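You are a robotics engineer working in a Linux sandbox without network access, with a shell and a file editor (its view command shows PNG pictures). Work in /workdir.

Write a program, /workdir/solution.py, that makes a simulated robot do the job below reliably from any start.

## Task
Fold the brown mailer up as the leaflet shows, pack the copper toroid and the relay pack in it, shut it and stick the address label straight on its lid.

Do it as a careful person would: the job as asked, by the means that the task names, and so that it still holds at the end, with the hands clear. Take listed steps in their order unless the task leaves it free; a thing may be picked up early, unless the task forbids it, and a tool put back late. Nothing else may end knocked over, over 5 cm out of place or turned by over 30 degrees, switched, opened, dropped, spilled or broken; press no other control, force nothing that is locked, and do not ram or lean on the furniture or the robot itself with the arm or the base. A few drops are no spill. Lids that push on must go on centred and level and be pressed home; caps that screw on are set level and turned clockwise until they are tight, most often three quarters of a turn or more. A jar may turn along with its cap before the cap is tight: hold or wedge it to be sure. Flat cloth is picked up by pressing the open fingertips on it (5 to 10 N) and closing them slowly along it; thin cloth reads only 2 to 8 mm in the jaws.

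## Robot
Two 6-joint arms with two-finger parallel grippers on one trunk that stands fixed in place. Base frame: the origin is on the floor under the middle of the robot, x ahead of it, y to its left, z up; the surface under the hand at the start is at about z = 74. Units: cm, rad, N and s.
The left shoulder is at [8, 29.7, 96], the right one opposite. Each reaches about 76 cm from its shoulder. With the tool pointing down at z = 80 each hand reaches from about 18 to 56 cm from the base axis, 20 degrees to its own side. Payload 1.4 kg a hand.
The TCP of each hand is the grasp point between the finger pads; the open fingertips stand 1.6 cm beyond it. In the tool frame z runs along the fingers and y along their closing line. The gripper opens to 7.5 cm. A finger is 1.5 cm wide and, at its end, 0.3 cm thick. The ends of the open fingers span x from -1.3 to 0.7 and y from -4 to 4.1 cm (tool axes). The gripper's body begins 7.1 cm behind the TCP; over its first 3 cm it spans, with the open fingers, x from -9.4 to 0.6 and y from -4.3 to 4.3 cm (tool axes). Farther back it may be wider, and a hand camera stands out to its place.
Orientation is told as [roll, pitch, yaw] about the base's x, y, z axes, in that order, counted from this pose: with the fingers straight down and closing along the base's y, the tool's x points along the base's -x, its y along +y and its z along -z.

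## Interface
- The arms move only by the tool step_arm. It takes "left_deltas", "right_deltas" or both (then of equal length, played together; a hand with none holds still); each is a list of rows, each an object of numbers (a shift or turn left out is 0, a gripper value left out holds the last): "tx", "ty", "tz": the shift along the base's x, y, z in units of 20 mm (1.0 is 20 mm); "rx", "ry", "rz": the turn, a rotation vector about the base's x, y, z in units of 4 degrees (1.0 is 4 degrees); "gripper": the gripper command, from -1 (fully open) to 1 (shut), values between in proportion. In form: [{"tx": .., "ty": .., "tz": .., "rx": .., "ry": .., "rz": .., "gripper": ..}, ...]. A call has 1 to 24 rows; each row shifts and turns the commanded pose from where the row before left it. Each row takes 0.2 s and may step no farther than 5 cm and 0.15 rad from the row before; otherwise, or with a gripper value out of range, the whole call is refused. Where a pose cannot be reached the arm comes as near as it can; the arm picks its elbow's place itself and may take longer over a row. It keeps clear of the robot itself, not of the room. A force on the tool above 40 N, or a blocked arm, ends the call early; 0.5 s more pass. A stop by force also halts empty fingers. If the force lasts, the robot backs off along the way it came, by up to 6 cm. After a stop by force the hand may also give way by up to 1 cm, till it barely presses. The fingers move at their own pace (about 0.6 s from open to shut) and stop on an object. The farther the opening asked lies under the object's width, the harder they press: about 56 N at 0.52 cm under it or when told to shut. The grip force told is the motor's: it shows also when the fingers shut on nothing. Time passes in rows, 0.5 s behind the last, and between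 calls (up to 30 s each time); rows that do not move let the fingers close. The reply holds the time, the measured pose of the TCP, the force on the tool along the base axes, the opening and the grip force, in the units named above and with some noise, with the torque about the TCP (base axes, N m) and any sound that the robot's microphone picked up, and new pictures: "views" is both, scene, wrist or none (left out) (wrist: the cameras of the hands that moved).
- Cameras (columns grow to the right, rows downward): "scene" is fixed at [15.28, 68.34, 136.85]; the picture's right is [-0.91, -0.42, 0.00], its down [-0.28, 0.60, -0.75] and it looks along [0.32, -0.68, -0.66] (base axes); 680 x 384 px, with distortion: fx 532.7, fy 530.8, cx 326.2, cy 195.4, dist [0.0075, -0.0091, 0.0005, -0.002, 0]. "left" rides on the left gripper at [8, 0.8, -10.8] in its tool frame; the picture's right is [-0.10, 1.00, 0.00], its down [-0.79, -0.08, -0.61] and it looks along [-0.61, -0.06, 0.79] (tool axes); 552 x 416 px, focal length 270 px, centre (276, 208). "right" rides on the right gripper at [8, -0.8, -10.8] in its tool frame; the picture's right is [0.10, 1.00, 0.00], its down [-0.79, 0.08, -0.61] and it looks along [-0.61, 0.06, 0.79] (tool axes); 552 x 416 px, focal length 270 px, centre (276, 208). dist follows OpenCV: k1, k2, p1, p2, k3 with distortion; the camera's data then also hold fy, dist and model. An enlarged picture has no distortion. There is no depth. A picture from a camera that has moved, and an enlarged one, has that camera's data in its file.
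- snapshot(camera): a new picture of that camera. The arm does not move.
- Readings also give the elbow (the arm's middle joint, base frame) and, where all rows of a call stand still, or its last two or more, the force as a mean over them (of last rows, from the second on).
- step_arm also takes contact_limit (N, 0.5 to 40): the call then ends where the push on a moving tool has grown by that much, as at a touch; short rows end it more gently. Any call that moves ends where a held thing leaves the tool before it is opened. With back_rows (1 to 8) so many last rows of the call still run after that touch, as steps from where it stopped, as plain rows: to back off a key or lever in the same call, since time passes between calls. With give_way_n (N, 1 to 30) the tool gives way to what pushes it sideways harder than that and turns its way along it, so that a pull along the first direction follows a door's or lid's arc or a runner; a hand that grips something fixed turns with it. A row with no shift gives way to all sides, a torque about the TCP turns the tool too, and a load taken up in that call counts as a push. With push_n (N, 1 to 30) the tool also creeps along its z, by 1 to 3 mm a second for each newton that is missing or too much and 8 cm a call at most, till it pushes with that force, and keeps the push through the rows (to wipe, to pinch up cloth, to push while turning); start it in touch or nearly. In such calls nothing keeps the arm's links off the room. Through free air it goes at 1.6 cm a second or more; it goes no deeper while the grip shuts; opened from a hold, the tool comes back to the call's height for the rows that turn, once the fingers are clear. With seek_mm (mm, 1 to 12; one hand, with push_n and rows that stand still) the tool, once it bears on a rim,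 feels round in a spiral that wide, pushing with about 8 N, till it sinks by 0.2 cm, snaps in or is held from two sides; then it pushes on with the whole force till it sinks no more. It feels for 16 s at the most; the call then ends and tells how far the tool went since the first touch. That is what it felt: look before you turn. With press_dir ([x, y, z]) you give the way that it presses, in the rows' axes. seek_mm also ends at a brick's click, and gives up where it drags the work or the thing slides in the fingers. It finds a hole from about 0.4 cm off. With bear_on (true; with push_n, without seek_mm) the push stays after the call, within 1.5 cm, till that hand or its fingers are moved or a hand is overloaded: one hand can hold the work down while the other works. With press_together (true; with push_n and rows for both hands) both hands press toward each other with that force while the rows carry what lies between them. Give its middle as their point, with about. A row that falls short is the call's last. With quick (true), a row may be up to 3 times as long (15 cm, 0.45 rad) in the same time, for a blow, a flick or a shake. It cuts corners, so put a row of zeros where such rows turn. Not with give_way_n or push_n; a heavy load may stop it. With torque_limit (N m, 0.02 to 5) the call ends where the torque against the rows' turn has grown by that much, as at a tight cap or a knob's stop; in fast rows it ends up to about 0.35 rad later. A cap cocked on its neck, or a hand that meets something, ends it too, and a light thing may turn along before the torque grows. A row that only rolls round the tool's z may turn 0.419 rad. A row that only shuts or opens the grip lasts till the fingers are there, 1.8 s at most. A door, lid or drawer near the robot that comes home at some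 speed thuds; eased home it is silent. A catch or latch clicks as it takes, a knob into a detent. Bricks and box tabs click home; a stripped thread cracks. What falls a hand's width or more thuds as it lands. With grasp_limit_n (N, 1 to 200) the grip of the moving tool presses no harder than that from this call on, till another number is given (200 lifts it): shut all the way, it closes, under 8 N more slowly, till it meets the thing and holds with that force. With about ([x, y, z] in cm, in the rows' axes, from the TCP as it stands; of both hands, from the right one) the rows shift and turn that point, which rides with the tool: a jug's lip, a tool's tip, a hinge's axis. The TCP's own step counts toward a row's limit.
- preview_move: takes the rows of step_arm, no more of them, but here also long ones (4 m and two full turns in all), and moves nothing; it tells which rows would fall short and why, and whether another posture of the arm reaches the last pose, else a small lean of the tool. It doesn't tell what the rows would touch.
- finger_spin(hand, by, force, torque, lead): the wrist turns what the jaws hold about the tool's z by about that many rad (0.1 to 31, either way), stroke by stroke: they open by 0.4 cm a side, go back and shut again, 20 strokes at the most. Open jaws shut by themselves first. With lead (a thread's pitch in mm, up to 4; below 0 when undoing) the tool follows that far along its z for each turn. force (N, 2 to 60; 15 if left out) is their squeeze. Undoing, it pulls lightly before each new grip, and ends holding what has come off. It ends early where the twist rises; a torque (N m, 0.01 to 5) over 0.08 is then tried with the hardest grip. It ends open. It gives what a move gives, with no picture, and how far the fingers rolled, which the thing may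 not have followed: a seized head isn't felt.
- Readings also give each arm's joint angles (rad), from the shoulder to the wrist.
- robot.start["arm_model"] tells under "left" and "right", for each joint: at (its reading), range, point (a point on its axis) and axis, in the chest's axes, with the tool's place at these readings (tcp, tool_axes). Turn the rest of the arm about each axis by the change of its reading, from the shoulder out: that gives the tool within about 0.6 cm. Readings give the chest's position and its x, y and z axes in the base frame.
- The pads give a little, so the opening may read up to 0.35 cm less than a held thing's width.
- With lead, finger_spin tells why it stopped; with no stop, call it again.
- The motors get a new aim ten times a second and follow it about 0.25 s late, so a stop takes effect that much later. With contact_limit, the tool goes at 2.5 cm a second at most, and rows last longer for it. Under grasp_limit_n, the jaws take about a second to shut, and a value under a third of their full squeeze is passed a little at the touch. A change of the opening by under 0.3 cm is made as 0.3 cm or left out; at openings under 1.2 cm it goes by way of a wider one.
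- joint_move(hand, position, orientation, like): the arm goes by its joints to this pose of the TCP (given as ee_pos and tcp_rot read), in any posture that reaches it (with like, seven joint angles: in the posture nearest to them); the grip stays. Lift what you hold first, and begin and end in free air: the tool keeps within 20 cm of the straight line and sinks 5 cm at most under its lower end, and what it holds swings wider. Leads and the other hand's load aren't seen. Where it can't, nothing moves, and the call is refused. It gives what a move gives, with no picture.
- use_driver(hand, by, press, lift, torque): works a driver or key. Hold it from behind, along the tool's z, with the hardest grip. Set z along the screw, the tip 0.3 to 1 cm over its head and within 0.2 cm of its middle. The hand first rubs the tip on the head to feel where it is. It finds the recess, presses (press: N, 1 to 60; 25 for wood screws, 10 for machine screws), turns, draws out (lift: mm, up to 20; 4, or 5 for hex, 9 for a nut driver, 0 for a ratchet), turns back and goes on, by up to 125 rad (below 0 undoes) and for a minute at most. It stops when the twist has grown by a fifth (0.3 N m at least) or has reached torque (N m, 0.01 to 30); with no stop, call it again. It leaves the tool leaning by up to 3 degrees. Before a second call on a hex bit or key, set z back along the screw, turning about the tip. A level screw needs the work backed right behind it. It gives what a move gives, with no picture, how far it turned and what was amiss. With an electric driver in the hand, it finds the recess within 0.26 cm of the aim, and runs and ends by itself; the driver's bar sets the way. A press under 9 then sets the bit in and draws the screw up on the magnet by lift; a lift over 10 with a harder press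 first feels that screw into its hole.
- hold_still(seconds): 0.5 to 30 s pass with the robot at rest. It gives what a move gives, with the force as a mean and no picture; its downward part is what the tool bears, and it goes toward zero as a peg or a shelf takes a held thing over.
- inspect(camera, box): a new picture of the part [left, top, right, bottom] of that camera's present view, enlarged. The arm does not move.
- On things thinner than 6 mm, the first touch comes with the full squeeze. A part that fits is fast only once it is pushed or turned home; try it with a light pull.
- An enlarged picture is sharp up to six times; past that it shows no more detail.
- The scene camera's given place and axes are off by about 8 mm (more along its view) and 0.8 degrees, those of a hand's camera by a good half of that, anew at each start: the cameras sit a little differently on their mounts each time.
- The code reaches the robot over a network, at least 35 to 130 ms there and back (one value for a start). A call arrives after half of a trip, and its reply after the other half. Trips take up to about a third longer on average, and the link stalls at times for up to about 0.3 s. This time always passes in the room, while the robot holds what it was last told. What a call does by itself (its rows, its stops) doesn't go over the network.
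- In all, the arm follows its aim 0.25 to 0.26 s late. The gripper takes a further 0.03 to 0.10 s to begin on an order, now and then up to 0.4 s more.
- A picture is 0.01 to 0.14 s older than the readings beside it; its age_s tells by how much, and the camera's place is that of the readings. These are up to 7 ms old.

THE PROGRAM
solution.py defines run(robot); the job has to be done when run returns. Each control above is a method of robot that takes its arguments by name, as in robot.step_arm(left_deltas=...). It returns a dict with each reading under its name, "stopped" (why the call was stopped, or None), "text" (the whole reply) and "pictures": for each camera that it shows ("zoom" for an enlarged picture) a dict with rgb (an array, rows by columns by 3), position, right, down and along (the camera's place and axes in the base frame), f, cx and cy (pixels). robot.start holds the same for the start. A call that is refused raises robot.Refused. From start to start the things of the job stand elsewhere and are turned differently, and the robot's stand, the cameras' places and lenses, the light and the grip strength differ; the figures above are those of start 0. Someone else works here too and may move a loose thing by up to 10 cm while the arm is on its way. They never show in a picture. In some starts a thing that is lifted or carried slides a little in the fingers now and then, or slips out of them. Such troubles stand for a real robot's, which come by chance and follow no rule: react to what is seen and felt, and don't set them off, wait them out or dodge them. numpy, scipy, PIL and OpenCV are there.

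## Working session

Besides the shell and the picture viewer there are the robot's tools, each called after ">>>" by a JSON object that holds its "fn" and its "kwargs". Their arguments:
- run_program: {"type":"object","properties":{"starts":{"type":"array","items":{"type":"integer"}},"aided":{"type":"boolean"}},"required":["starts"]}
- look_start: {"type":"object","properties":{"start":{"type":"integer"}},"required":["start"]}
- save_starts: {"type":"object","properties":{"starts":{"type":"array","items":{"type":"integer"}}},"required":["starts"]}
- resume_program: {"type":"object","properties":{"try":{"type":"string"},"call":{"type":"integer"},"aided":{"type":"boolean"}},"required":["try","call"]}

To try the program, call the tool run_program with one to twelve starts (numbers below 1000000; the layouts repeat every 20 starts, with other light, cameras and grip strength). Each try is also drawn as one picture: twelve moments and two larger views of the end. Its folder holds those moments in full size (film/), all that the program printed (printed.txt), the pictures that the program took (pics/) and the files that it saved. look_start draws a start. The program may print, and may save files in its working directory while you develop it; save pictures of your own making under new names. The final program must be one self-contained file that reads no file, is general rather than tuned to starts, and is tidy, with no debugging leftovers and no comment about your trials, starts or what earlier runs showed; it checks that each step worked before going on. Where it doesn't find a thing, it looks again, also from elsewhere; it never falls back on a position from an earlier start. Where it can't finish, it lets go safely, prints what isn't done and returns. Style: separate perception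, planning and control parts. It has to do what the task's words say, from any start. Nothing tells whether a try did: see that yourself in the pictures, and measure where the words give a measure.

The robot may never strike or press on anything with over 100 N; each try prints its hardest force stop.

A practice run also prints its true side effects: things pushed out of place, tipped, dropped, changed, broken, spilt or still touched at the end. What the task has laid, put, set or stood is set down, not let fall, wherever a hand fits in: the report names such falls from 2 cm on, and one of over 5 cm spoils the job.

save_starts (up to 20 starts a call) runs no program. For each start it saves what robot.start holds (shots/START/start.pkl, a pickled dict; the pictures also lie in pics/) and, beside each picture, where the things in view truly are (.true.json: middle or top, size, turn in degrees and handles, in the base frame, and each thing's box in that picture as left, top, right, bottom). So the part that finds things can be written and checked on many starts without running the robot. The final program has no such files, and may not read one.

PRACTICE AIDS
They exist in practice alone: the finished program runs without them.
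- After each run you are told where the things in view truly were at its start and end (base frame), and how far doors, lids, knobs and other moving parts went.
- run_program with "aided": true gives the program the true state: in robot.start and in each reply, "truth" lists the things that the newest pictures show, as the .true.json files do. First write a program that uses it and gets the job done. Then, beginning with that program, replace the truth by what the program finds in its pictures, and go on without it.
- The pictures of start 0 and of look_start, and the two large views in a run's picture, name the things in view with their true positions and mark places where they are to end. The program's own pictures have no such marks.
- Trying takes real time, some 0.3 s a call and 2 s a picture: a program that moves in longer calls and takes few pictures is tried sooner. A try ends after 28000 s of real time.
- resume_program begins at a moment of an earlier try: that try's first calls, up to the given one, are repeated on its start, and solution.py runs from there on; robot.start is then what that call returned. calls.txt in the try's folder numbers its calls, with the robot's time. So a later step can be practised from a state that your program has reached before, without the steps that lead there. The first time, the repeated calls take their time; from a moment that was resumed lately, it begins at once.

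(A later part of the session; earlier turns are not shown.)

```bash
cd /workdir; cat src/20_belief.py src/30_reach.py
```

```text
# ---------------------------------------------------------------- perception: cameras and estimation


class Picture:
    """An undistorted picture with its pinhole model and the pose that the robot reads for it."""

    def __init__(self, data, source):
        self.source = source
        self.f, self.centre = data["f"], vec(data["cx"] - 0.5, data["cy"] - 0.5)
        self.rgb = np.ascontiguousarray(data["rgb"])
        if np.any(data.get("dist", 0)):
            matrix = lambda fy: np.array([[self.f, 0, self.centre[0]], [0, fy, self.centre[1]], [0, 0, 1]])
            self.rgb = cv2.undistort(self.rgb, matrix(data["fy"]), np.array(data["dist"]), None, matrix(self.f))
        axes = np.array([data["right"], data["down"], data["along"]]).T
        self.read = pose(data["position"], Rotation.from_matrix(axes).as_matrix())
        self.pose = self.read
        self.size = vec(*self.rgb.shape[1::-1])
        self.smooth = cv2.GaussianBlur(self.rgb.astype(np.float32), (0, 0), 0.7) + 4
        self.warmth = 1 - self.smooth[..., 2] / self.smooth[..., 0]

    def project(self, points):
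        local = apply(inv(self.pose), points)
        return local[..., :2] / np.maximum(local[..., 2:], 1e-3) * self.f + self.centre

    def rays(self, pixels):
        flat = (np.asarray(pixels, float) - self.centre) / self.f
        return np.concatenate([flat, np.ones_like(flat[..., :1])], -1) @ self.pose[:3, :3].T

    def on_level(self, pixels, height):
        """Where the rays of these pixels meet a level plane."""
        rays = self.rays(pixels)
        return self.pose[:3, 3] + rays * (height - self.pose[2, 3]) / rays[..., 2:]

    def gradients(self, points, normals):
        """How the pixel of each point moves along its normal as the point moves in the room."""
        local = apply(inv(self.pose), points)
        along = -np.sum(normals * local[:, :2], 1) / local[:, 2]
        return (np.c_[normals, along] * self.f / local[:, 2:]) @ self.pose[:3, :3].T


def sample(image, pixels, border=0.0):
    pixels = pixels.astype(np.float32)
    return cv2.remap(image, pixels[..., 0], pixels[..., 1], cv2.INTER_LINEAR, borderValue=[border] * 3)


def twisted(t, twist):
    """A pose shifted, and turned about its own origin, along the base's axes."""
    return pose(t[:3, 3] + twist[:3], rot(twist[3:]) @ t[:3, :3])


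def gravity_torques(tool, points, axes):
    """Rough torque (N m) that the links' weight puts on each joint."""
    centres = [points[0], (points[1] + points[2]) / 2, (points[2] + points[3]) / 2, points[4], points[5],
               apply(tool, [-4.4, 0, -10])]
    weights = vec(0, 1.4, 1.0, 0.45, 0.4, 0.7) * 0.0981
    return vec(*[np.cross(weights[j:] @ (np.array(centres[j:]) - points[j]), -Z) @ axes[j] for j in range(6)])


def error_basis(kinematics, q, drive):
    """Twists of the true tool against the read one, a column for each unknown of unit variance:
    joint offsets, the tool's seat, sag, play (drive: each joint's last direction) and the arm's footing."""
    tool, points, axes = kinematics.chain(q)
    joints = np.vstack([np.cross(axes, tool[:3, 3] - points).T, axes.T]) * rad(1)
    seat = np.kron(np.diag([0.4, rad(1.5)]), tool[:3, :3])
    sag = joints * gravity_torques(tool, points, axes) * vec(0, 0.1, 0.1, 1, 1, 0)
    shift = np.eye(6, 3) * 0.3
    lean = np.vstack([np.cross(np.eye(3), tool[:3, 3] - points[0]).T, np.eye(3)]) * rad(0.6)
    return np.hstack([joints * 1.5, seat, sag[:, 1:5], joints * drive * 0.15, shift, lean])


class Belief:
    """Gaussian estimate of both arms' errors, the scene camera's error and the mailer's state."""

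    SIZES = {"left": 28, "right": 28, "left jitter": 6, "right jitter": 6, "scene": 6, "box": 6,
             "hinges": len(HINGES)}
    JITTER = np.r_[[0.06] * 3, [rad(0.17)] * 3]

    def __init__(self):
        ends = np.cumsum(list(self.SIZES.values()))
        self.part = {name: np.arange(end - size, end) for (name, size), end in zip(self.SIZES.items(), ends)}
        self.mean = np.zeros(ends[-1])
        self.cov = np.eye(ends[-1])
        self.reset("scene", 0, np.r_[[0.9] * 3, [rad(0.8)] * 3])
        for hand in HANDS:
            self.hand_moved(hand)

    def reset(self, part, mean, sigma):
        index = self.part[part] if isinstance(part, str) else np.atleast_1d(part)
        self.mean[index] = mean
        self.cov[index, :] = self.cov[:, index] = 0
        self.cov[index, index] = np.square(sigma)

    def loosen(self, part, sigma):
        index = self.part[part] if isinstance(part, str) else np.atleast_1d(part)
        self.cov[index, index] += np.square(sigma)

    def hand_moved(self, hand):
        self.reset(hand + " jitter", 0, self.JITTER)

    def hinge(self, name):
        return self.part["hinges"][HINGES.index(name)]

    def set_flat(self, position, yaw, sigma):
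        self.reset("box", np.r_[position[:2], TABLE_Z, 0, 0, yaw], [sigma, sigma, 0.02, 1e-3, 1e-3, sigma / 15])
        self.reset("hinges", 0, 2e-3)

    def expect(self, name, angle, sigma):
        self.reset(self.hinge(name), rad(angle), rad(sigma))

    @property
    def box(self):
        state = self.mean[self.part["box"]]
        return pose(state[:3], rot(np.r_[state[3:5], 0]) @ rot(Z * state[5]))

    @property
    def angles(self):
        return dict(zip(HINGES, self.mean[self.part["hinges"]]))

    def arm_error(self, hand, basis):
        return basis @ self.mean[self.part[hand]] + self.mean[self.part[hand + " jitter"]]

    def place_camera(self, picture):
        """Sets the picture's true pose; returns its twist's Jacobian and the point that it turns about."""
        jacobian = np.zeros((6, len(self.mean)))
        if picture.source == "scene":
            picture.pose = twisted(picture.read, self.mean[self.part["scene"]])
            jacobian[:, self.part["scene"]] = np.eye(6)
            return jacobian, picture.pose[:3, 3]
        tool = twisted(picture.tool, self.arm_error(picture.source, picture.basis))
        picture.pose = tool @ picture.mount
        jacobian[:, self.part[picture.source]] = picture.basis
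        jacobian[:, self.part[picture.source + " jitter"]] = np.eye(6)
        return jacobian, tool[:3, 3]

    def copy(self):
        other = Belief()
        other.mean, other.cov = self.mean.copy(), self.cov.copy()
        return other


class Outline:
    """Points along the edges of the mailer's panels."""

    def __init__(self, spacing=0.4):
        points, outward, panel = [], [], []
        for index, (_, _, _, corners) in enumerate(PANELS.values()):
            for a, b in zip(corners, np.roll(corners, -1, 0)):
                count = max(1, int(np.linalg.norm(b - a) / spacing))
                points += [a + (b - a) * (i + 0.5) / count for i in range(count)]
                outward += [np.cross(unit(b - a), Z)] * count
                panel += [index] * count
        self.points, self.outward, self.panel = np.array(points), np.array(outward), np.array(panel)
        self.carries = np.zeros((len(PANELS), len(HINGES)))
        for index, name in enumerate(PANEL_NAMES):
            while name != "base":
                self.carries[index, HINGES.index(name)] = 1
                name = PANELS[name][0]

    @staticmethod
    def first_hit(poses, eye, targets):
        """Share of the way from the eye to each target at which a panel is met first (inf for none)."""
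        nearest = np.full(len(targets), np.inf)
        for t, (_, _, _, corners) in zip(poses, PANELS.values()):
            back = inv(t)
            start, way = apply(back, eye), (targets - eye) @ back[:3, :3].T
            share = (CARD / 2 - start[2]) / np.where(np.abs(way[:, 2]) < 1e-9, 1e-9, way[:, 2])
            hit = (share > 0) & inside_polygon(corners, start + share[:, None] * way)
            nearest = np.where(hit, np.minimum(nearest, share), nearest)
        return nearest

    def placed(self, belief):
        box = belief.box
        local = panel_poses(belief.angles)
        poses = np.array([box @ local[name] for name in PANEL_NAMES])
        own = poses[self.panel]
        points = np.einsum("nij,nj->ni", own[:, :3, :3], self.points) + own[:, :3, 3]
        return poses, points, np.einsum("nij,nj->ni", own[:, :3, :3], self.outward), own[:, :3, 2]

    def jacobian(self, belief, poses, chosen, points, gradients):
        """Rows for residuals with these gradients, over the mailer's part of the state."""
        rows = np.zeros((len(points), len(belief.mean)))
        rows[:, belief.part["box"]] = np.c_[gradients, np.cross(points - poses[0, :3, 3], gradients)]
        for j, name in enumerate(HINGES):
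            _, pivot, axis, _ = PANELS[name]
            t = poses[j + 1]
            lever = np.cross(points - apply(t, pivot), gradients) @ (t[:3, :3] @ axis)
            rows[:, belief.hinge(name)] = lever * self.carries[self.panel[chosen], j]
        return rows


OUTLINE = Outline()


def silhouette_matches(picture, poses, points, outward, faces, reach):
    """Pairs the mailer's silhouette with steps from card to a paler ground in the picture."""
    eye = picture.pose[:3, 3]
    pixels = picture.project(points)
    tangents = picture.project(points + 0.05 * np.cross(faces, outward)) - pixels
    normals = tangents[:, ::-1] * [1, -1] / (np.linalg.norm(tangents, axis=1, keepdims=True) + 1e-9)
    normals *= np.sign(np.sum(normals * (picture.project(points + 0.05 * outward) - pixels), 1))[:, None]
    chosen = np.flatnonzero(np.all((pixels > 3) & (pixels < picture.size - 4), 1))
    scale = picture.f / np.linalg.norm(points - eye, axis=1)
    for beyond in (0.1, 0.5):
        probes = eye + picture.rays(pixels[chosen] + normals[chosen] * beyond * scale[chosen, None])
        chosen = chosen[np.isinf(Outline.first_hit(poses, eye, probes))]
    if len(chosen) < 3:
        return chosen[:0], np.zeros((0, 2)), np.zeros((0, 2))
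    pixels, normals = pixels[chosen], normals[chosen]
    steps = np.arange(-reach - 2, reach + 2.1, 0.5)
    lines = pixels[:, None] + normals[:, None] * steps[None, :, None]
    warmth = sample(picture.warmth, lines, np.nan)
    dark = sample(cv2.dilate((picture.smooth.max(2) < 75).astype(np.float32), np.ones((5, 5))), lines, 1.0) > 0
    drop = np.nan_to_num(warmth[:, :-4] - warmth[:, 4:]) * ~(dark[:, :-4] | dark[:, 4:]) * (warmth[:, 4:] < 0.3)
    steps, rows = steps[2:-2], np.arange(len(chosen))
    best = np.clip(np.argmax(drop * np.exp(-0.5 * (steps / reach) ** 2), 1), 2, len(steps) - 3)
    near = np.maximum(np.stack([drop[rows, best + k] for k in range(-2, 3)], 1), 0)
    offsets = steps[best] + 0.5 * (near @ np.arange(-2, 3)) / (near.sum(1) + 1e-9)
    good = (drop[rows, best] > 0.07) & ~dark[:, dark.shape[1] // 2]
    return chosen[good], normals[good], (pixels + normals * offsets[:, None])[good]


def fit_mailer(belief, pictures, reaches=(30, 20, 12, 8, 5, 3, 3)):
    """Updates the belief from these pictures; returns the number of edge points that agree."""
    prior, precision = belief.mean.copy(), np.linalg.inv(belief.cov)
    for reach in reaches:
        poses, points, outward, faces = OUTLINE.placed(belief)
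        rows, misses = [], []
        for picture in pictures:
            camera, pivot = belief.place_camera(picture)
            chosen, normals, targets = silhouette_matches(picture, poses, points, outward, faces, reach)
            gradients = picture.gradients(points[chosen], normals)
            rows.append(OUTLINE.jacobian(belief, poses, chosen, points[chosen], gradients)
                        - np.c_[gradients, np.cross(points[chosen] - pivot, gradients)] @ camera)
            misses.append(np.sum((targets - picture.project(points[chosen])) * normals, 1))
        rows, misses = np.vstack(rows), np.concatenate(misses)
        step, sigma = np.zeros_like(prior), max(reach / 4, 0.8)
        for width in (reach / 2, reach / 4, reach / 5, reach / 5):
            weights = 1 / (1 + ((misses - rows @ step) / width) ** 2) / sigma ** 2
            information = precision + rows.T @ (rows * weights[:, None])
            step = np.linalg.solve(information, rows.T @ (weights * misses) + precision @ (prior - belief.mean))
        belief.mean = belief.mean + step
    belief.cov = np.linalg.inv(information)
    for picture in pictures:
        belief.place_camera(picture)
    return int(np.sum(np.abs(misses - rows @ step) < 1))


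def find_fingertips(picture, mount):
    """The camera's mount, shifted so that the open fingertips lie where the picture shows them."""
    corners = np.array([[0.55, s * 3.87, TIP - 0.02] for s in (-1, 1)])
    picture.pose = mount
    bright = picture.smooth.max(2)
    found = []
    for pixel in picture.project(corners):
        radius = 0.085 * picture.f
        left, top = np.maximum(pixel - radius, 0).astype(int)
        patch = bright[top:int(pixel[1] + radius), left:int(pixel[0] + radius)]
        level = (np.percentile(patch, 3) + np.percentile(patch, 60)) / 2
        _, labels = cv2.connectedComponents((patch < level).astype(np.uint8))
        counts = np.bincount(labels[-1])[1:]
        if not counts.any():
            return None
        rows, columns = np.nonzero(labels == 1 + np.argmax(counts))
        end = rows < rows.min() + 0.005 * picture.f
        found.append(vec(left + columns[end].mean(), top + rows.min() - 0.5))

    def misses(shift):
        picture.pose = pose(shift) @ mount
        return np.r_[(picture.project(corners) - found).ravel(), shift]

    fit = least_squares(misses, np.zeros(3))
    return pose(fit.x) @ mount if np.linalg.norm(fit.x) < 1.5 and np.abs(fit.fun[:4]).max() < 0.015 * picture.f else None
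# ---------------------------------------------------------------- planning: what the arms can reach

WRIST = vec(-4.4, 0, -16.62)  # where the last two joints' axes meet, in the tool frame


def _between(a, b, count):
    return [np.asarray(a) + (np.asarray(b) - np.asarray(a)) * share for share in np.linspace(0, 1, count)]


def finger_section(back):
    """A finger's extent along the tool's x, and its thickness, so far behind its tip."""
    return -0.55 - 0.87 * back, 0.6, np.interp(back, [0, 2.6, 7], [0.28, 0.65, 2.1])


def _finger_balls():
    balls = []
    for back in (0.3, 1.1, 2.1, 3.3, 4.7, 6.2, 7.7):
        low, high, thickness = finger_section(back)
        radius = max(thickness / 2, 0.3)
        balls += [(x, thickness / 2, TIP - back, radius)
                  for x in np.linspace(low + radius, high - radius, 2 + int((high - low) / 2.2))]
    balls.append((-8.6, 1.1, -6.3, 1.15))
    return np.vstack([np.array(balls) * [1, side, 1, 1] for side in (-1, 1)])


# Balls that cover a hand with shut fingers (x, y, z in the tool frame, and radius); the fingers' come first.
FINGER_BALLS = len(_finger_balls())
HAND_BALLS = np.vstack(
    [_finger_balls()] + [(x, y, -8.2, 1.0) for x in (-8.6, -5.9, -3.2, -0.4) for y in (-3.5, -1.2, 1.2, 3.5)]
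    + [(-4.4, 0, -12.5, 3.3), (*WRIST, 4.0)] + _between((1.5, 0, -11.7, 0.9), (8.7, 0, -11.7, 1.7), 4))
JAW_SIDES = np.sign(HAND_BALLS[:, 1]) * (np.arange(len(HAND_BALLS)) < FINGER_BALLS)


class Postures:
    """Closed-form joint angles of one arm for an array of tool poses, and balls that cover the arm."""

    UPPER, FORE, FORE_SKEW, LINK = 26.4, 25.22, rad(13.76), 7.39

    def __init__(self, kinematics, tools, widths=0.0):
        side = -SIDES[kinematics.hand]
        column, shoulder_z = kinematics.points[0], kinematics.points[1, 2]
        axes, origin = tools[..., :3, :3], tools[..., :3, 3]
        wrist = origin + axes @ WRIST
        away = (wrist - column) * [1, 1, 0]
        distance = np.linalg.norm(away, axis=-1)
        out = away / distance[..., None]
        across = np.cross(Z, out)
        dot = lambda a, b: np.sum(a * b, -1)
        in_plane = lambda angle: out * np.sin(angle)[..., None] + Z * np.cos(angle)[..., None]
        along = axes[..., 2]
        dip = (np.arctan2(dot(along, out), along[..., 2]) + rad(80)) % rad(360) - rad(80)
        link, knuckle = in_plane(dip), in_plane(dip + rad(90))
        r, z = distance - self.LINK * np.sin(dip) - 2.0, wrist[..., 2] - self.LINK * np.cos(dip) - shoulder_z
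        bend = np.arccos(np.clip((r ** 2 + z ** 2 - self.UPPER ** 2 - self.FORE ** 2) / (2 * self.UPPER * self.FORE), -1, 1))
        lift = np.arctan2(r, z) - np.arctan2(self.FORE * np.sin(bend), self.UPPER + self.FORE * np.cos(bend))
        elbow = bend + self.FORE_SKEW
        spin = np.arctan2(-side * dot(axes[..., 0], np.cross(along, knuckle)), dot(axes[..., 0], knuckle))
        self.q = np.stack([-side * np.arctan2(out[..., 1], out[..., 0]), lift, elbow, dip - lift - elbow,
                           np.arccos(np.clip(-side * dot(along, across), -1, 1)), spin], -1)
        low, high = kinematics.limits.T
        self.margin = np.minimum(np.minimum(self.q - low, high - self.q).min(-1), bend - rad(33))

        fourth, fore = wrist - self.LINK * link, in_plane(lift + bend)
        arm = (_between(fourth - 24 * fore, fourth - 5 * fore, 6) + [fourth - 1.1 * across, fourth + 1.1 * across]
               + _between(fourth + 2 * link - 5.2 * knuckle, wrist - 6.2 * knuckle, 3))
        own = HAND_BALLS[:, :3] + (np.asarray(widths)[..., None] / 2 * JAW_SIDES)[..., None] * Y
        hand = origin[..., None, :] + own @ np.swapaxes(axes, -1, -2)
        self.centres = np.concatenate([hand, np.stack(arm, -2)], -2)
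        self.radii = np.r_[HAND_BALLS[:, 3], [3.0] * 6, [4.3] * 2, [3.7] * 3]


def clearance(a, b, radii):
    """Least distance between two sets of balls; leading axes broadcast."""
    apart = np.linalg.norm(a[..., :, None, :] - b[..., None, :, :], axis=-1)
    return (apart - radii[:, None] - radii[None, :]).min((-1, -2))


TIP_CORNERS = np.array([(x, y, TIP) for x in (-0.55, 0.6) for y in (-0.28, 0.28)])
ARM_GAP = 1.5


def tip_corner(axes, direction):
    """The corner of the shut fingertips that lies farthest along a direction."""
    return TIP_CORNERS[np.argmax(TIP_CORNERS @ axes.T @ direction)]


class Block:
    """An obstacle: a box with a pose and half sizes."""

    def __init__(self, place, half):
        self.place, self.half = place, np.asarray(half, float)

    def distance(self, points):
        beyond = np.abs(apply(inv(self.place), points)) - self.half
        return np.linalg.norm(np.maximum(beyond, 0), axis=-1) + np.minimum(beyond.max(-1), 0)


class Room:
    """What the arms have to keep clear of."""

    BEAM = Block(pose((0, 0, 81)), (16.6, 43, 5.3))

    def __init__(self, kinematics, belief):
        self.kinematics, self.belief, self.things = kinematics, belief, {}

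    def postures(self, hand, tools, widths=0.0):
        return Postures(self.kinematics[hand], np.asarray(tools), widths)

    def commanded(self, hand, steps):
        """The postures that the motors are sent to for these steps: off by the arm's errors, and farther in a push."""
        arm, tools = self.kinematics[hand], []
        for step, q in zip(steps, self.postures(hand, [step.target for step in steps]).q):
            tool = step.target if step.force is None else arm.chain(q + arm.lead(q, step.force, step.at))[0]
            tools.append(twisted(tool, -self.belief.arm_error(hand, error_basis(arm, q, 0))))
        return self.postures(hand, tools, [step.width or 0 for step in steps])

    def body_leeway(self, hand, postures):
        """For each posture, how far (cm) it stays from the robot's body and from the joints' limits."""
        centres, radii, own = postures.centres, postures.radii, slice(len(HAND_BALLS))
        column = np.linalg.norm((centres[..., own, :] - self.kinematics[hand].points[0])[..., :2], axis=-1)
        return np.minimum.reduce([(self.BEAM.distance(centres) - radii).min(-1), (column - radii[own] - 8).min(-1),
                                  deg(postures.margin) / 5])

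    def leeway(self, hand, postures, card=None):
        """The same, with the table, the things on it and these points of card counted in."""
        centres, radii, body = postures.centres, postures.radii, slice(FINGER_BALLS, None)
        gaps = [self.body_leeway(hand, postures), (centres[..., body, 2] - radii[body] - TABLE_Z).min(-1)]
        gaps += [(block.distance(centres) - radii).min(-1) for block in self.things.values()]
        if card is not None and len(card):
            gaps.append((cKDTree(card).query(centres, distance_upper_bound=9)[0] - radii).min(-1))
        return np.minimum.reduce(gaps)

    def allows(self, hand, stroke, card):
        """Whether a hand can go through these steps."""
        postures = self.postures(hand, [step.target for step in stroke], [step.width or 0 for step in stroke])
        return self.leeway(hand, postures, card).min() > 0.4 and self.body_leeway(hand, self.commanded(hand, stroke)).min() > 0.4
```

```bash
cd /workdir; cat src/32_routes.py src/35_strokes.py
```

```text
def rest_pose(hand, height=94.0):
    """A place for a hand that has nothing to do."""
    side = -SIDES[hand]
    return pose((36, 30 * side, height), aimed(Z - 0.2 * X, -X + 0.3 * side * Y))


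def sweep(room, start, end, stride, turn):
    """Tool poses of both hands on the way between two sets of joint angles, in steps of a given size."""
    poses = lambda share: {hand: room.kinematics[hand].chain(start[hand] + share * (end[hand] - start[hand]))[0]
                           for hand in HANDS}
    coarse = [poses(share) for share in np.linspace(0, 1, 5)]
    steps = np.array([gap(a[hand], b[hand]) for a, b in zip(coarse, coarse[1:]) for hand in HANDS]) / [stride, turn]
    count = max(1, math.ceil(4 * steps.max()))
    return [poses((i + 1) / count) for i in range(count)]


def lifted(room, hand, tool, height):
    """Joint angles with the fingertips at least so high, as nearly over the given pose as the arm can."""
    rise = max(0.0, height - apply(tool, [0, 0, TIP])[2])
    inward = unit((room.kinematics[hand].points[0] - tool[:3, 3]) * [1, 1, 0])
    tilts = [turn_about(tool[:3, 3], np.cross(Z, inward) * rad(tilt)) @ tool for tilt in (0, 10, 20, 30, 40)]
    postures = room.postures(hand, [raised(option, rise) for option in tilts])
    return postures.q[np.argmax(postures.margin > rad(4))]


def plan_route(room, now, targets, widths, card):
    """Joint angles for both hands from their present poses to the targets, clear of everything."""
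    goals = {**now, **targets}
    start, end = ({hand: room.postures(hand, tools[hand]).q for hand in HANDS} for tools in (now, goals))
    rests = {hand: room.postures(hand, rest_pose(hand)).q for hand in HANDS}
    top = max([card[:, 2].max()] + [TABLE_Z + 2]) + 2.5

    def candidates():
        yield [start, end]
        for height in (top, top + 4, top + 9):
            up, over = ({hand: lifted(room, hand, tools[hand], height) if hand in targets else start[hand]
                         for hand in HANDS} for tools in (now, goals))
            yield [start, up, end]
            yield [start, over, end]
            yield [start, up, over, end]
            for hand in targets if len(targets) == 2 else ():
                yield [start, up, {**up, hand: over[hand]}, over, end]
            yield [start, up, {**up, **{hand: rests[hand] for hand in targets}}, over, end]

    def leeways(tools):
        postures = {hand: room.postures(hand, [stage[hand] for stage in tools], widths[hand]) for hand in HANDS}
        apart = clearance(postures["left"].centres, postures["right"].centres, postures["left"].radii)
        return np.array([room.leeway(hand, postures[hand], card) for hand in targets] + [apart - 0.5])

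    needed = np.minimum(leeways([now, goals]).min(1) - 0.15, 1.5)
    best = (-np.inf, None)
    for route in candidates():
        tools = [stage for a, b in zip(route, route[1:]) for stage in sweep(room, a, b, 2.0, 0.15)]
        spare = (leeways(tools).min(1) - needed).min()
        if spare >= 0:
            return route
        best = max(best, (spare, route), key=lambda pair: pair[0])
    if best[0] < -1.0:
        raise Trouble("no clear way for the hands")
    return best[1]


def standing_card(frame, states, without=()):
    """Points of the panels that stand clear of the table, for each of these sets of hinge angles."""
    points = np.vstack([mailer_points(angles, [name for name in PANEL_NAMES if name not in without]) for angles in states])
    return apply(frame, points[points[:, 2] > 0.6])


def choose_hold(room, hand, frame, holds, stroke, states):
    """The first of these holds that leaves room for the other hand's stroke and for the panels it moves, or None."""
    postures = room.postures(hand, frame @ np.array([[hold.tool, hold.approach] for hold in holds]), holds[0].width)
    fit = room.leeway(hand, postures, standing_card(frame, states, holds[0].touched)).min(1) > 0.6
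    worker = room.commanded(OTHER[hand], [step.within(frame) for step in stroke])
    for index in np.flatnonzero(fit):
        if clearance(postures.centres[index, :, None], worker.centres, worker.radii).min() > ARM_GAP:
            pushing = room.commanded(hand, [Step(holds[index].tool, force=holds[index].force).within(frame)])
            if room.body_leeway(hand, pushing).min() > 0.4 and clearance(pushing.centres, worker.centres, worker.radii).min() > ARM_GAP:
                return holds[index]
    return None
# ---------------------------------------------------------------- planning: strokes, in the mailer's frame

OPEN = 7.5
CREASE_MOMENT = 0.7  # N cm, for each cm of crease
PRESS = 20.0  # N: with which a hand holds the blank down
FACE_SLOPE = rad(8)  # of the fingers' outer faces


class Step:
    """One row's aim for one hand: the tool's pose, the opening, and a force to push with at a point of the tool."""

    def __init__(self, target, width=None, force=None, at=(0, 0, TIP)):
        self.target, self.width, self.force, self.at = target, width, force, at

    def within(self, frame):
        return Step(frame @ self.target, self.width, None if self.force is None else frame[:3, :3] @ self.force, self.at)


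def raised(tool, height):
    return pose(height * Z) @ tool


class Edge:
    """A spot on the outer edge of a panel that lies on the table, and the arc on which it rises."""

    def __init__(self, name, spot):
        _, point, self.axis, _ = PANELS[name]
        self.name, self.out = name, np.cross(Z, self.axis)
        self.moment = CREASE_MOMENT * np.ptp(PANELS[name][3] @ self.axis)
        self.length = (vec(*spot, 0) - point) @ self.out
        self.hinge = vec(*spot, CARD / 2) - self.length * self.out

    def direction(self, angle):
        return self.out * math.cos(angle) + Z * math.sin(angle)


class Pinch:
    """Raises a flat panel with one hand: one open finger stands on its parent, the other is shut on its edge,
    and the hand rolls over the standing finger."""

    PRESS = 23.0

    def __init__(self, edge, hand, side, slant, roll):
        self.edge, self.hand, self.roll = edge, hand, rad(roll)
        upright = aimed(Z + side * math.tan(rad(slant)), side)
        outer, self.middle = np.sign(upright[:, 1] @ edge.out) * Y, vec(0.45 * np.sign(slant), 0, TIP)
        self.catching, self.standing = self.middle + 3.73 * outer, self.middle - 3.8 * outer
        self.axes = rot(-edge.axis * (CARD + 0.03) / OPEN) @ upright
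        self.stroke = [Step(raised(self.start(0), 2.5))] + self.rolling(self.start(0), np.linspace(0, self.roll, 3), self.PRESS)

    def start(self, angle, tilt=0.0):
        """The tool's pose with both fingertips down, for a panel that stands at this angle."""
        spot = self.edge.hinge * [1, 1, 0] + self.edge.out * (self.edge.length * math.cos(angle) + 0.3)
        level = placed(self.axes, spot, self.catching)
        return turn_about(apply(level, self.middle), self.edge.axis * tilt) @ level

    def rolling(self, start, rolls, press):
        return [Step(turn_about(apply(start, self.standing), self.edge.axis * roll) @ start, 0, -Z * press, self.standing)
                for roll in rolls]

    def fits(self, room, frame, card):
        return room.allows(self.hand, [step.within(frame) for step in self.stroke], card)


class Press:
    """Holds the mailer down with the shut fingertips."""

    def __init__(self, axes, point, force=PRESS, width=0.0, touched=()):
        lowest = tip_corner(axes, -Z) * [1, abs(axes[2, 1]) > 0.05, 1]
        self.tool, self.force, self.width, self.touched = placed(axes, point, lowest), -Z * force, width, touched
        self.approach = raised(self.tool, 2)

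    def taking(self):
        return [Step(raised(self.tool, 1))] + touch_down(self.tool, -self.force[2])

    def leaving(self):
        return [Step(self.tool, force=-Z * press) for press in (5, 0)] + [Step(raised(self.tool, z)) for z in (0.5, 1.5, 3)]


def presses(hand, points, frame):
    """Ways for one hand to press on one of these points, the more upright ones first."""
    side = frame[:3, :3].T @ Y * -SIDES[hand]
    near = frame[:3, :3].T @ -X
    leans = [(15, 15), (25, 0), (25, 25), (5, 30), (25, -15), (38, 0), (35, 25), (15, 40), (38, -20), (48, 0), (45, 30),
             (54, 0), (54, 25)]
    axes = [aimed(Z + side * math.tan(rad(out)) + near * math.tan(rad(back)),
                  near * math.cos(rad(turn)) + side * math.sin(rad(turn))) for out, back in leans for turn in (45, 0, 90)]
    return [Press(a, vec(*point, CARD)) for point in points for a in axes]


class Grip:
    """Holds the mailer by the faces of a panel."""

    width = 3.5

    def __init__(self, tool, touched, first, force=5, reach_in=5.0):
        """`first` is the pose in which the panel is taken."""
        self.tool, self.touched, self.first, self.force, self.reach_in = tool, touched, first, -Z * force, reach_in
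        self.approach = self.first @ pose(-reach_in * Z)

    def taking(self):
        return ([Step(blend(self.approach, self.first, share)) for share in (0.2, 0.5, 0.76, 1, 1)]
                + [Step(self.first, 0)] * 4 + self.setting())

    def setting(self):
        return [Step(blend(self.first, self.tool, share), force=self.force) for share in np.linspace(0.2, 1, 5)]

    def leaving(self):
        return [Step(self.tool, self.width)] * 3 + [Step(self.tool @ pose(-Z * self.reach_in * k)) for k in (0.2, 0.6, 1)]


class FrontGrip(Grip):
    """Holds the mailer by its front wall, and sets that wall upright."""

    def __init__(self, hand, angles, along, slant):
        side = SIDES[hand] * X
        self.flat = placed(aimed(-Y + side * math.tan(rad(slant)), side), vec(0, -HALF_WIDTH - 2.8, CARD / 2) + along * side, (0, 0, TIP))
        self.start = angles["front"]
        super().__init__(self.at(rad(89)), ("front",), self.at(self.start))

    def setting(self):
        return []

    def at(self, wall, tilt=0.0):
        """The tool's pose with the wall at an angle and the mailer tilted about its back edge."""
        return turn_about(HALF_WIDTH * Y, -tilt * X) @ panel_poses({"front": wall})["front"] @ self.flat


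def front_grips(hand, angles):
    return [FrontGrip(hand, angles, along, slant) for slant in (28, 38) for along in (4.4, 3.2)]


def ridge_presses(hand):
    """Light holds with the fingers' slanted edges, or their flat, across the front part of a finished side wall."""
    side = SIDES[hand] * X
    touched = [hand + part for part in (" outer", " top", " inner", " front ear", " back ear", " wing")] + ["front", "lid"]
    forks = [Press(rot(Z * rad(turn) * side[0]) @ aimed(Z + side * math.tan(rad(42)), -side), 8.25 * side + vec(0, -2.3, HEIGHT + 0.17), 8, 2.7, touched)
             for turn in (0, 10, 20)]
    return forks + [Press(aimed(Z + side * math.tan(rad(lean)), -Y), 8.2 * side + vec(0, -2.3, HEIGHT + 0.17), 6, 0, touched) for lean in (70, 76)]


class Fold:
    """Folds a raised panel right over with the flat of the shut fingers while the other hand holds the blank."""

    DEPTH = 1.4

    def __init__(self, edge, hand, side, slant, lean, anchors):
        """The fingers slant to one side, and lean outward, by so many degrees."""
        self.edge, self.hand, self.anchors, self.hold = edge, hand, anchors, None
        self.axes = aimed(Z + edge.out * math.tan(rad(lean)) + side * math.tan(rad(slant)), side)
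        self.face = rad(90 - lean) + FACE_SLOPE
        self.corner = tip_corner(self.axes, -edge.out - Z)
        self.stroke = [Step(self.tool(a, self.DEPTH, beyond)) for a, beyond in zip(rad([25, 65, 110, 178]), (1, 0, 0, 0))]

    def tool(self, angle, depth=0.0, beyond=0.0):
        """The tool's pose with the panel's edge lying on the finger, `depth` above its tip."""
        edge = self.edge
        tip = (edge.hinge + edge.length * edge.direction(angle) - depth * edge.direction(max(angle, self.face))
               - CARD / 2 * edge.direction(angle + math.pi / 2))
        return placed(self.axes, tip + beyond * edge.out, self.corner)

    def fits(self, room, frame, card):
        """Whether both hands have room with the mailer in this frame; chooses the holding hand's pose."""
        if not room.allows(self.hand, [step.within(frame) for step in self.stroke], card):
            return False
        holder, name = OTHER[self.hand], self.edge.name
        swept = [{name: angle} for angle in rad([45, 70, 90, 110, 135, 160])]
        self.hold = choose_hold(room, holder, frame, presses(holder, self.anchors, frame), self.stroke, swept)
        return self.hold is not None


class Drag:
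    """Slides the blank with both hands' shut fingertips pressed on it."""

    PRESS = 9.0

    def __init__(self, spots, start, goal):
        self.spots, self.start, self.goal, self.holds = spots, start, goal, {}

    def tool(self, hand, hold, share):
        """A hand's pose in the base frame, some share of the way."""
        spot = vec(*self.spots[hand], CARD)
        return pose(apply(blend(self.start, self.goal, share), spot) - apply(self.start, spot)) @ hold

    def fits(self, room, card):
        """Whether both hands have room all the way, with these points of the mailer standing; chooses their poses."""
        shares, centres = (0, 0.5, 1), {}
        for hand in HANDS:
            holds = self.start @ np.array([hold.tool for hold in presses(hand, [self.spots[hand]], self.start)])
            fit = np.all([room.leeway(hand, room.postures(hand, self.tool(hand, holds, share)),
                                      apply(blend(self.start, self.goal, share), card)) > 0.8 for share in shares], 0)
            for hold in holds[fit]:
                pushing = room.commanded(hand, [Step(self.tool(hand, hold, share), force=-Z * self.PRESS) for share in shares])
                if room.body_leeway(hand, pushing).min() > 1.5:
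                    self.holds[hand], centres[hand] = hold, pushing.centres
                    break
            else:
                return False
        return clearance(centres["left"], centres["right"], pushing.radii).min() > ARM_GAP + 1


def drags(start, goal, angles):
    """The ways to slide the blank from one place to another."""
    pairs = [((-u, v), (u, v)) for u, v in ((11, 0), (11, 3), (7, 8), (10.5, 7), (6, 14), (10, 14.5), (17, 0))]
    pairs += [((0, a), (0, b)) for a, b in ((-3, 14), (-8, 8))]
    return [Drag(dict(zip(hands, pair)), start, goal) for pair in pairs if all(lies_flat(spot, angles) for spot in pair)
            for hands in (HANDS, HANDS[::-1])]


def pinches(name):
    """The ways to raise a flat panel, the preferred ones first."""
    if name in ("tuck", "front"):
        return [Pinch(Edge(name, (3.5 * s, 24.02 if name == "tuck" else -10.2)), hand, s * X, slant, roll)
                for roll in (33, 26) for slant in (0, 8, 15) for hand, s in SIDES.items()]
    if name == "back":
        return [Pinch(Edge(name, (9.9 * s, 9.87)), hand, s * X, slant, roll)
                for roll in (33, 26) for slant in (0, 8, 15) for hand, s in SIDES.items()]


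def folds(name):
    """The ways to fold a raised panel over, the preferred ones first."""
    if name == "tuck":
        return [Fold(Edge(name, (3.2 * s, 24.02)), hand, s * X, slant, lean, [(-4 * s, 12.8), (-5.5 * s, 12.8)])
                for lean in (0, -8, -18) for slant in (12, 22, 30) for hand, s in SIDES.items()]
    if name == "front":
        return [Fold(Edge(name, (5.5 * s, -10.2)), hand, s * X, slant, lean, [(-2 * s, 2.6), (-4 * s, 2.6)])
                for lean in (0, -10) for slant in (12, 22, 30) for hand, s in SIDES.items()]
    hand = name.split()[0]
    s = SIDES[hand]
    return [Fold(Edge(name, (12.44 * s, 15.2)), hand, -Y, slant, 5, [(-2 * s, 12), (-5 * s, 11.5)]) for slant in (12, 22, 32)]


def touch_down(tool, press, at=(0, 0, TIP)):
    """Steps that bring the fingertips down on a spot and press."""
    return [Step(raised(tool, z)) for z in (0.5, 0.15)] + [Step(tool, force=-Z * press * k, at=at) for k in (0.3, 0.65, 1, 1)]
```

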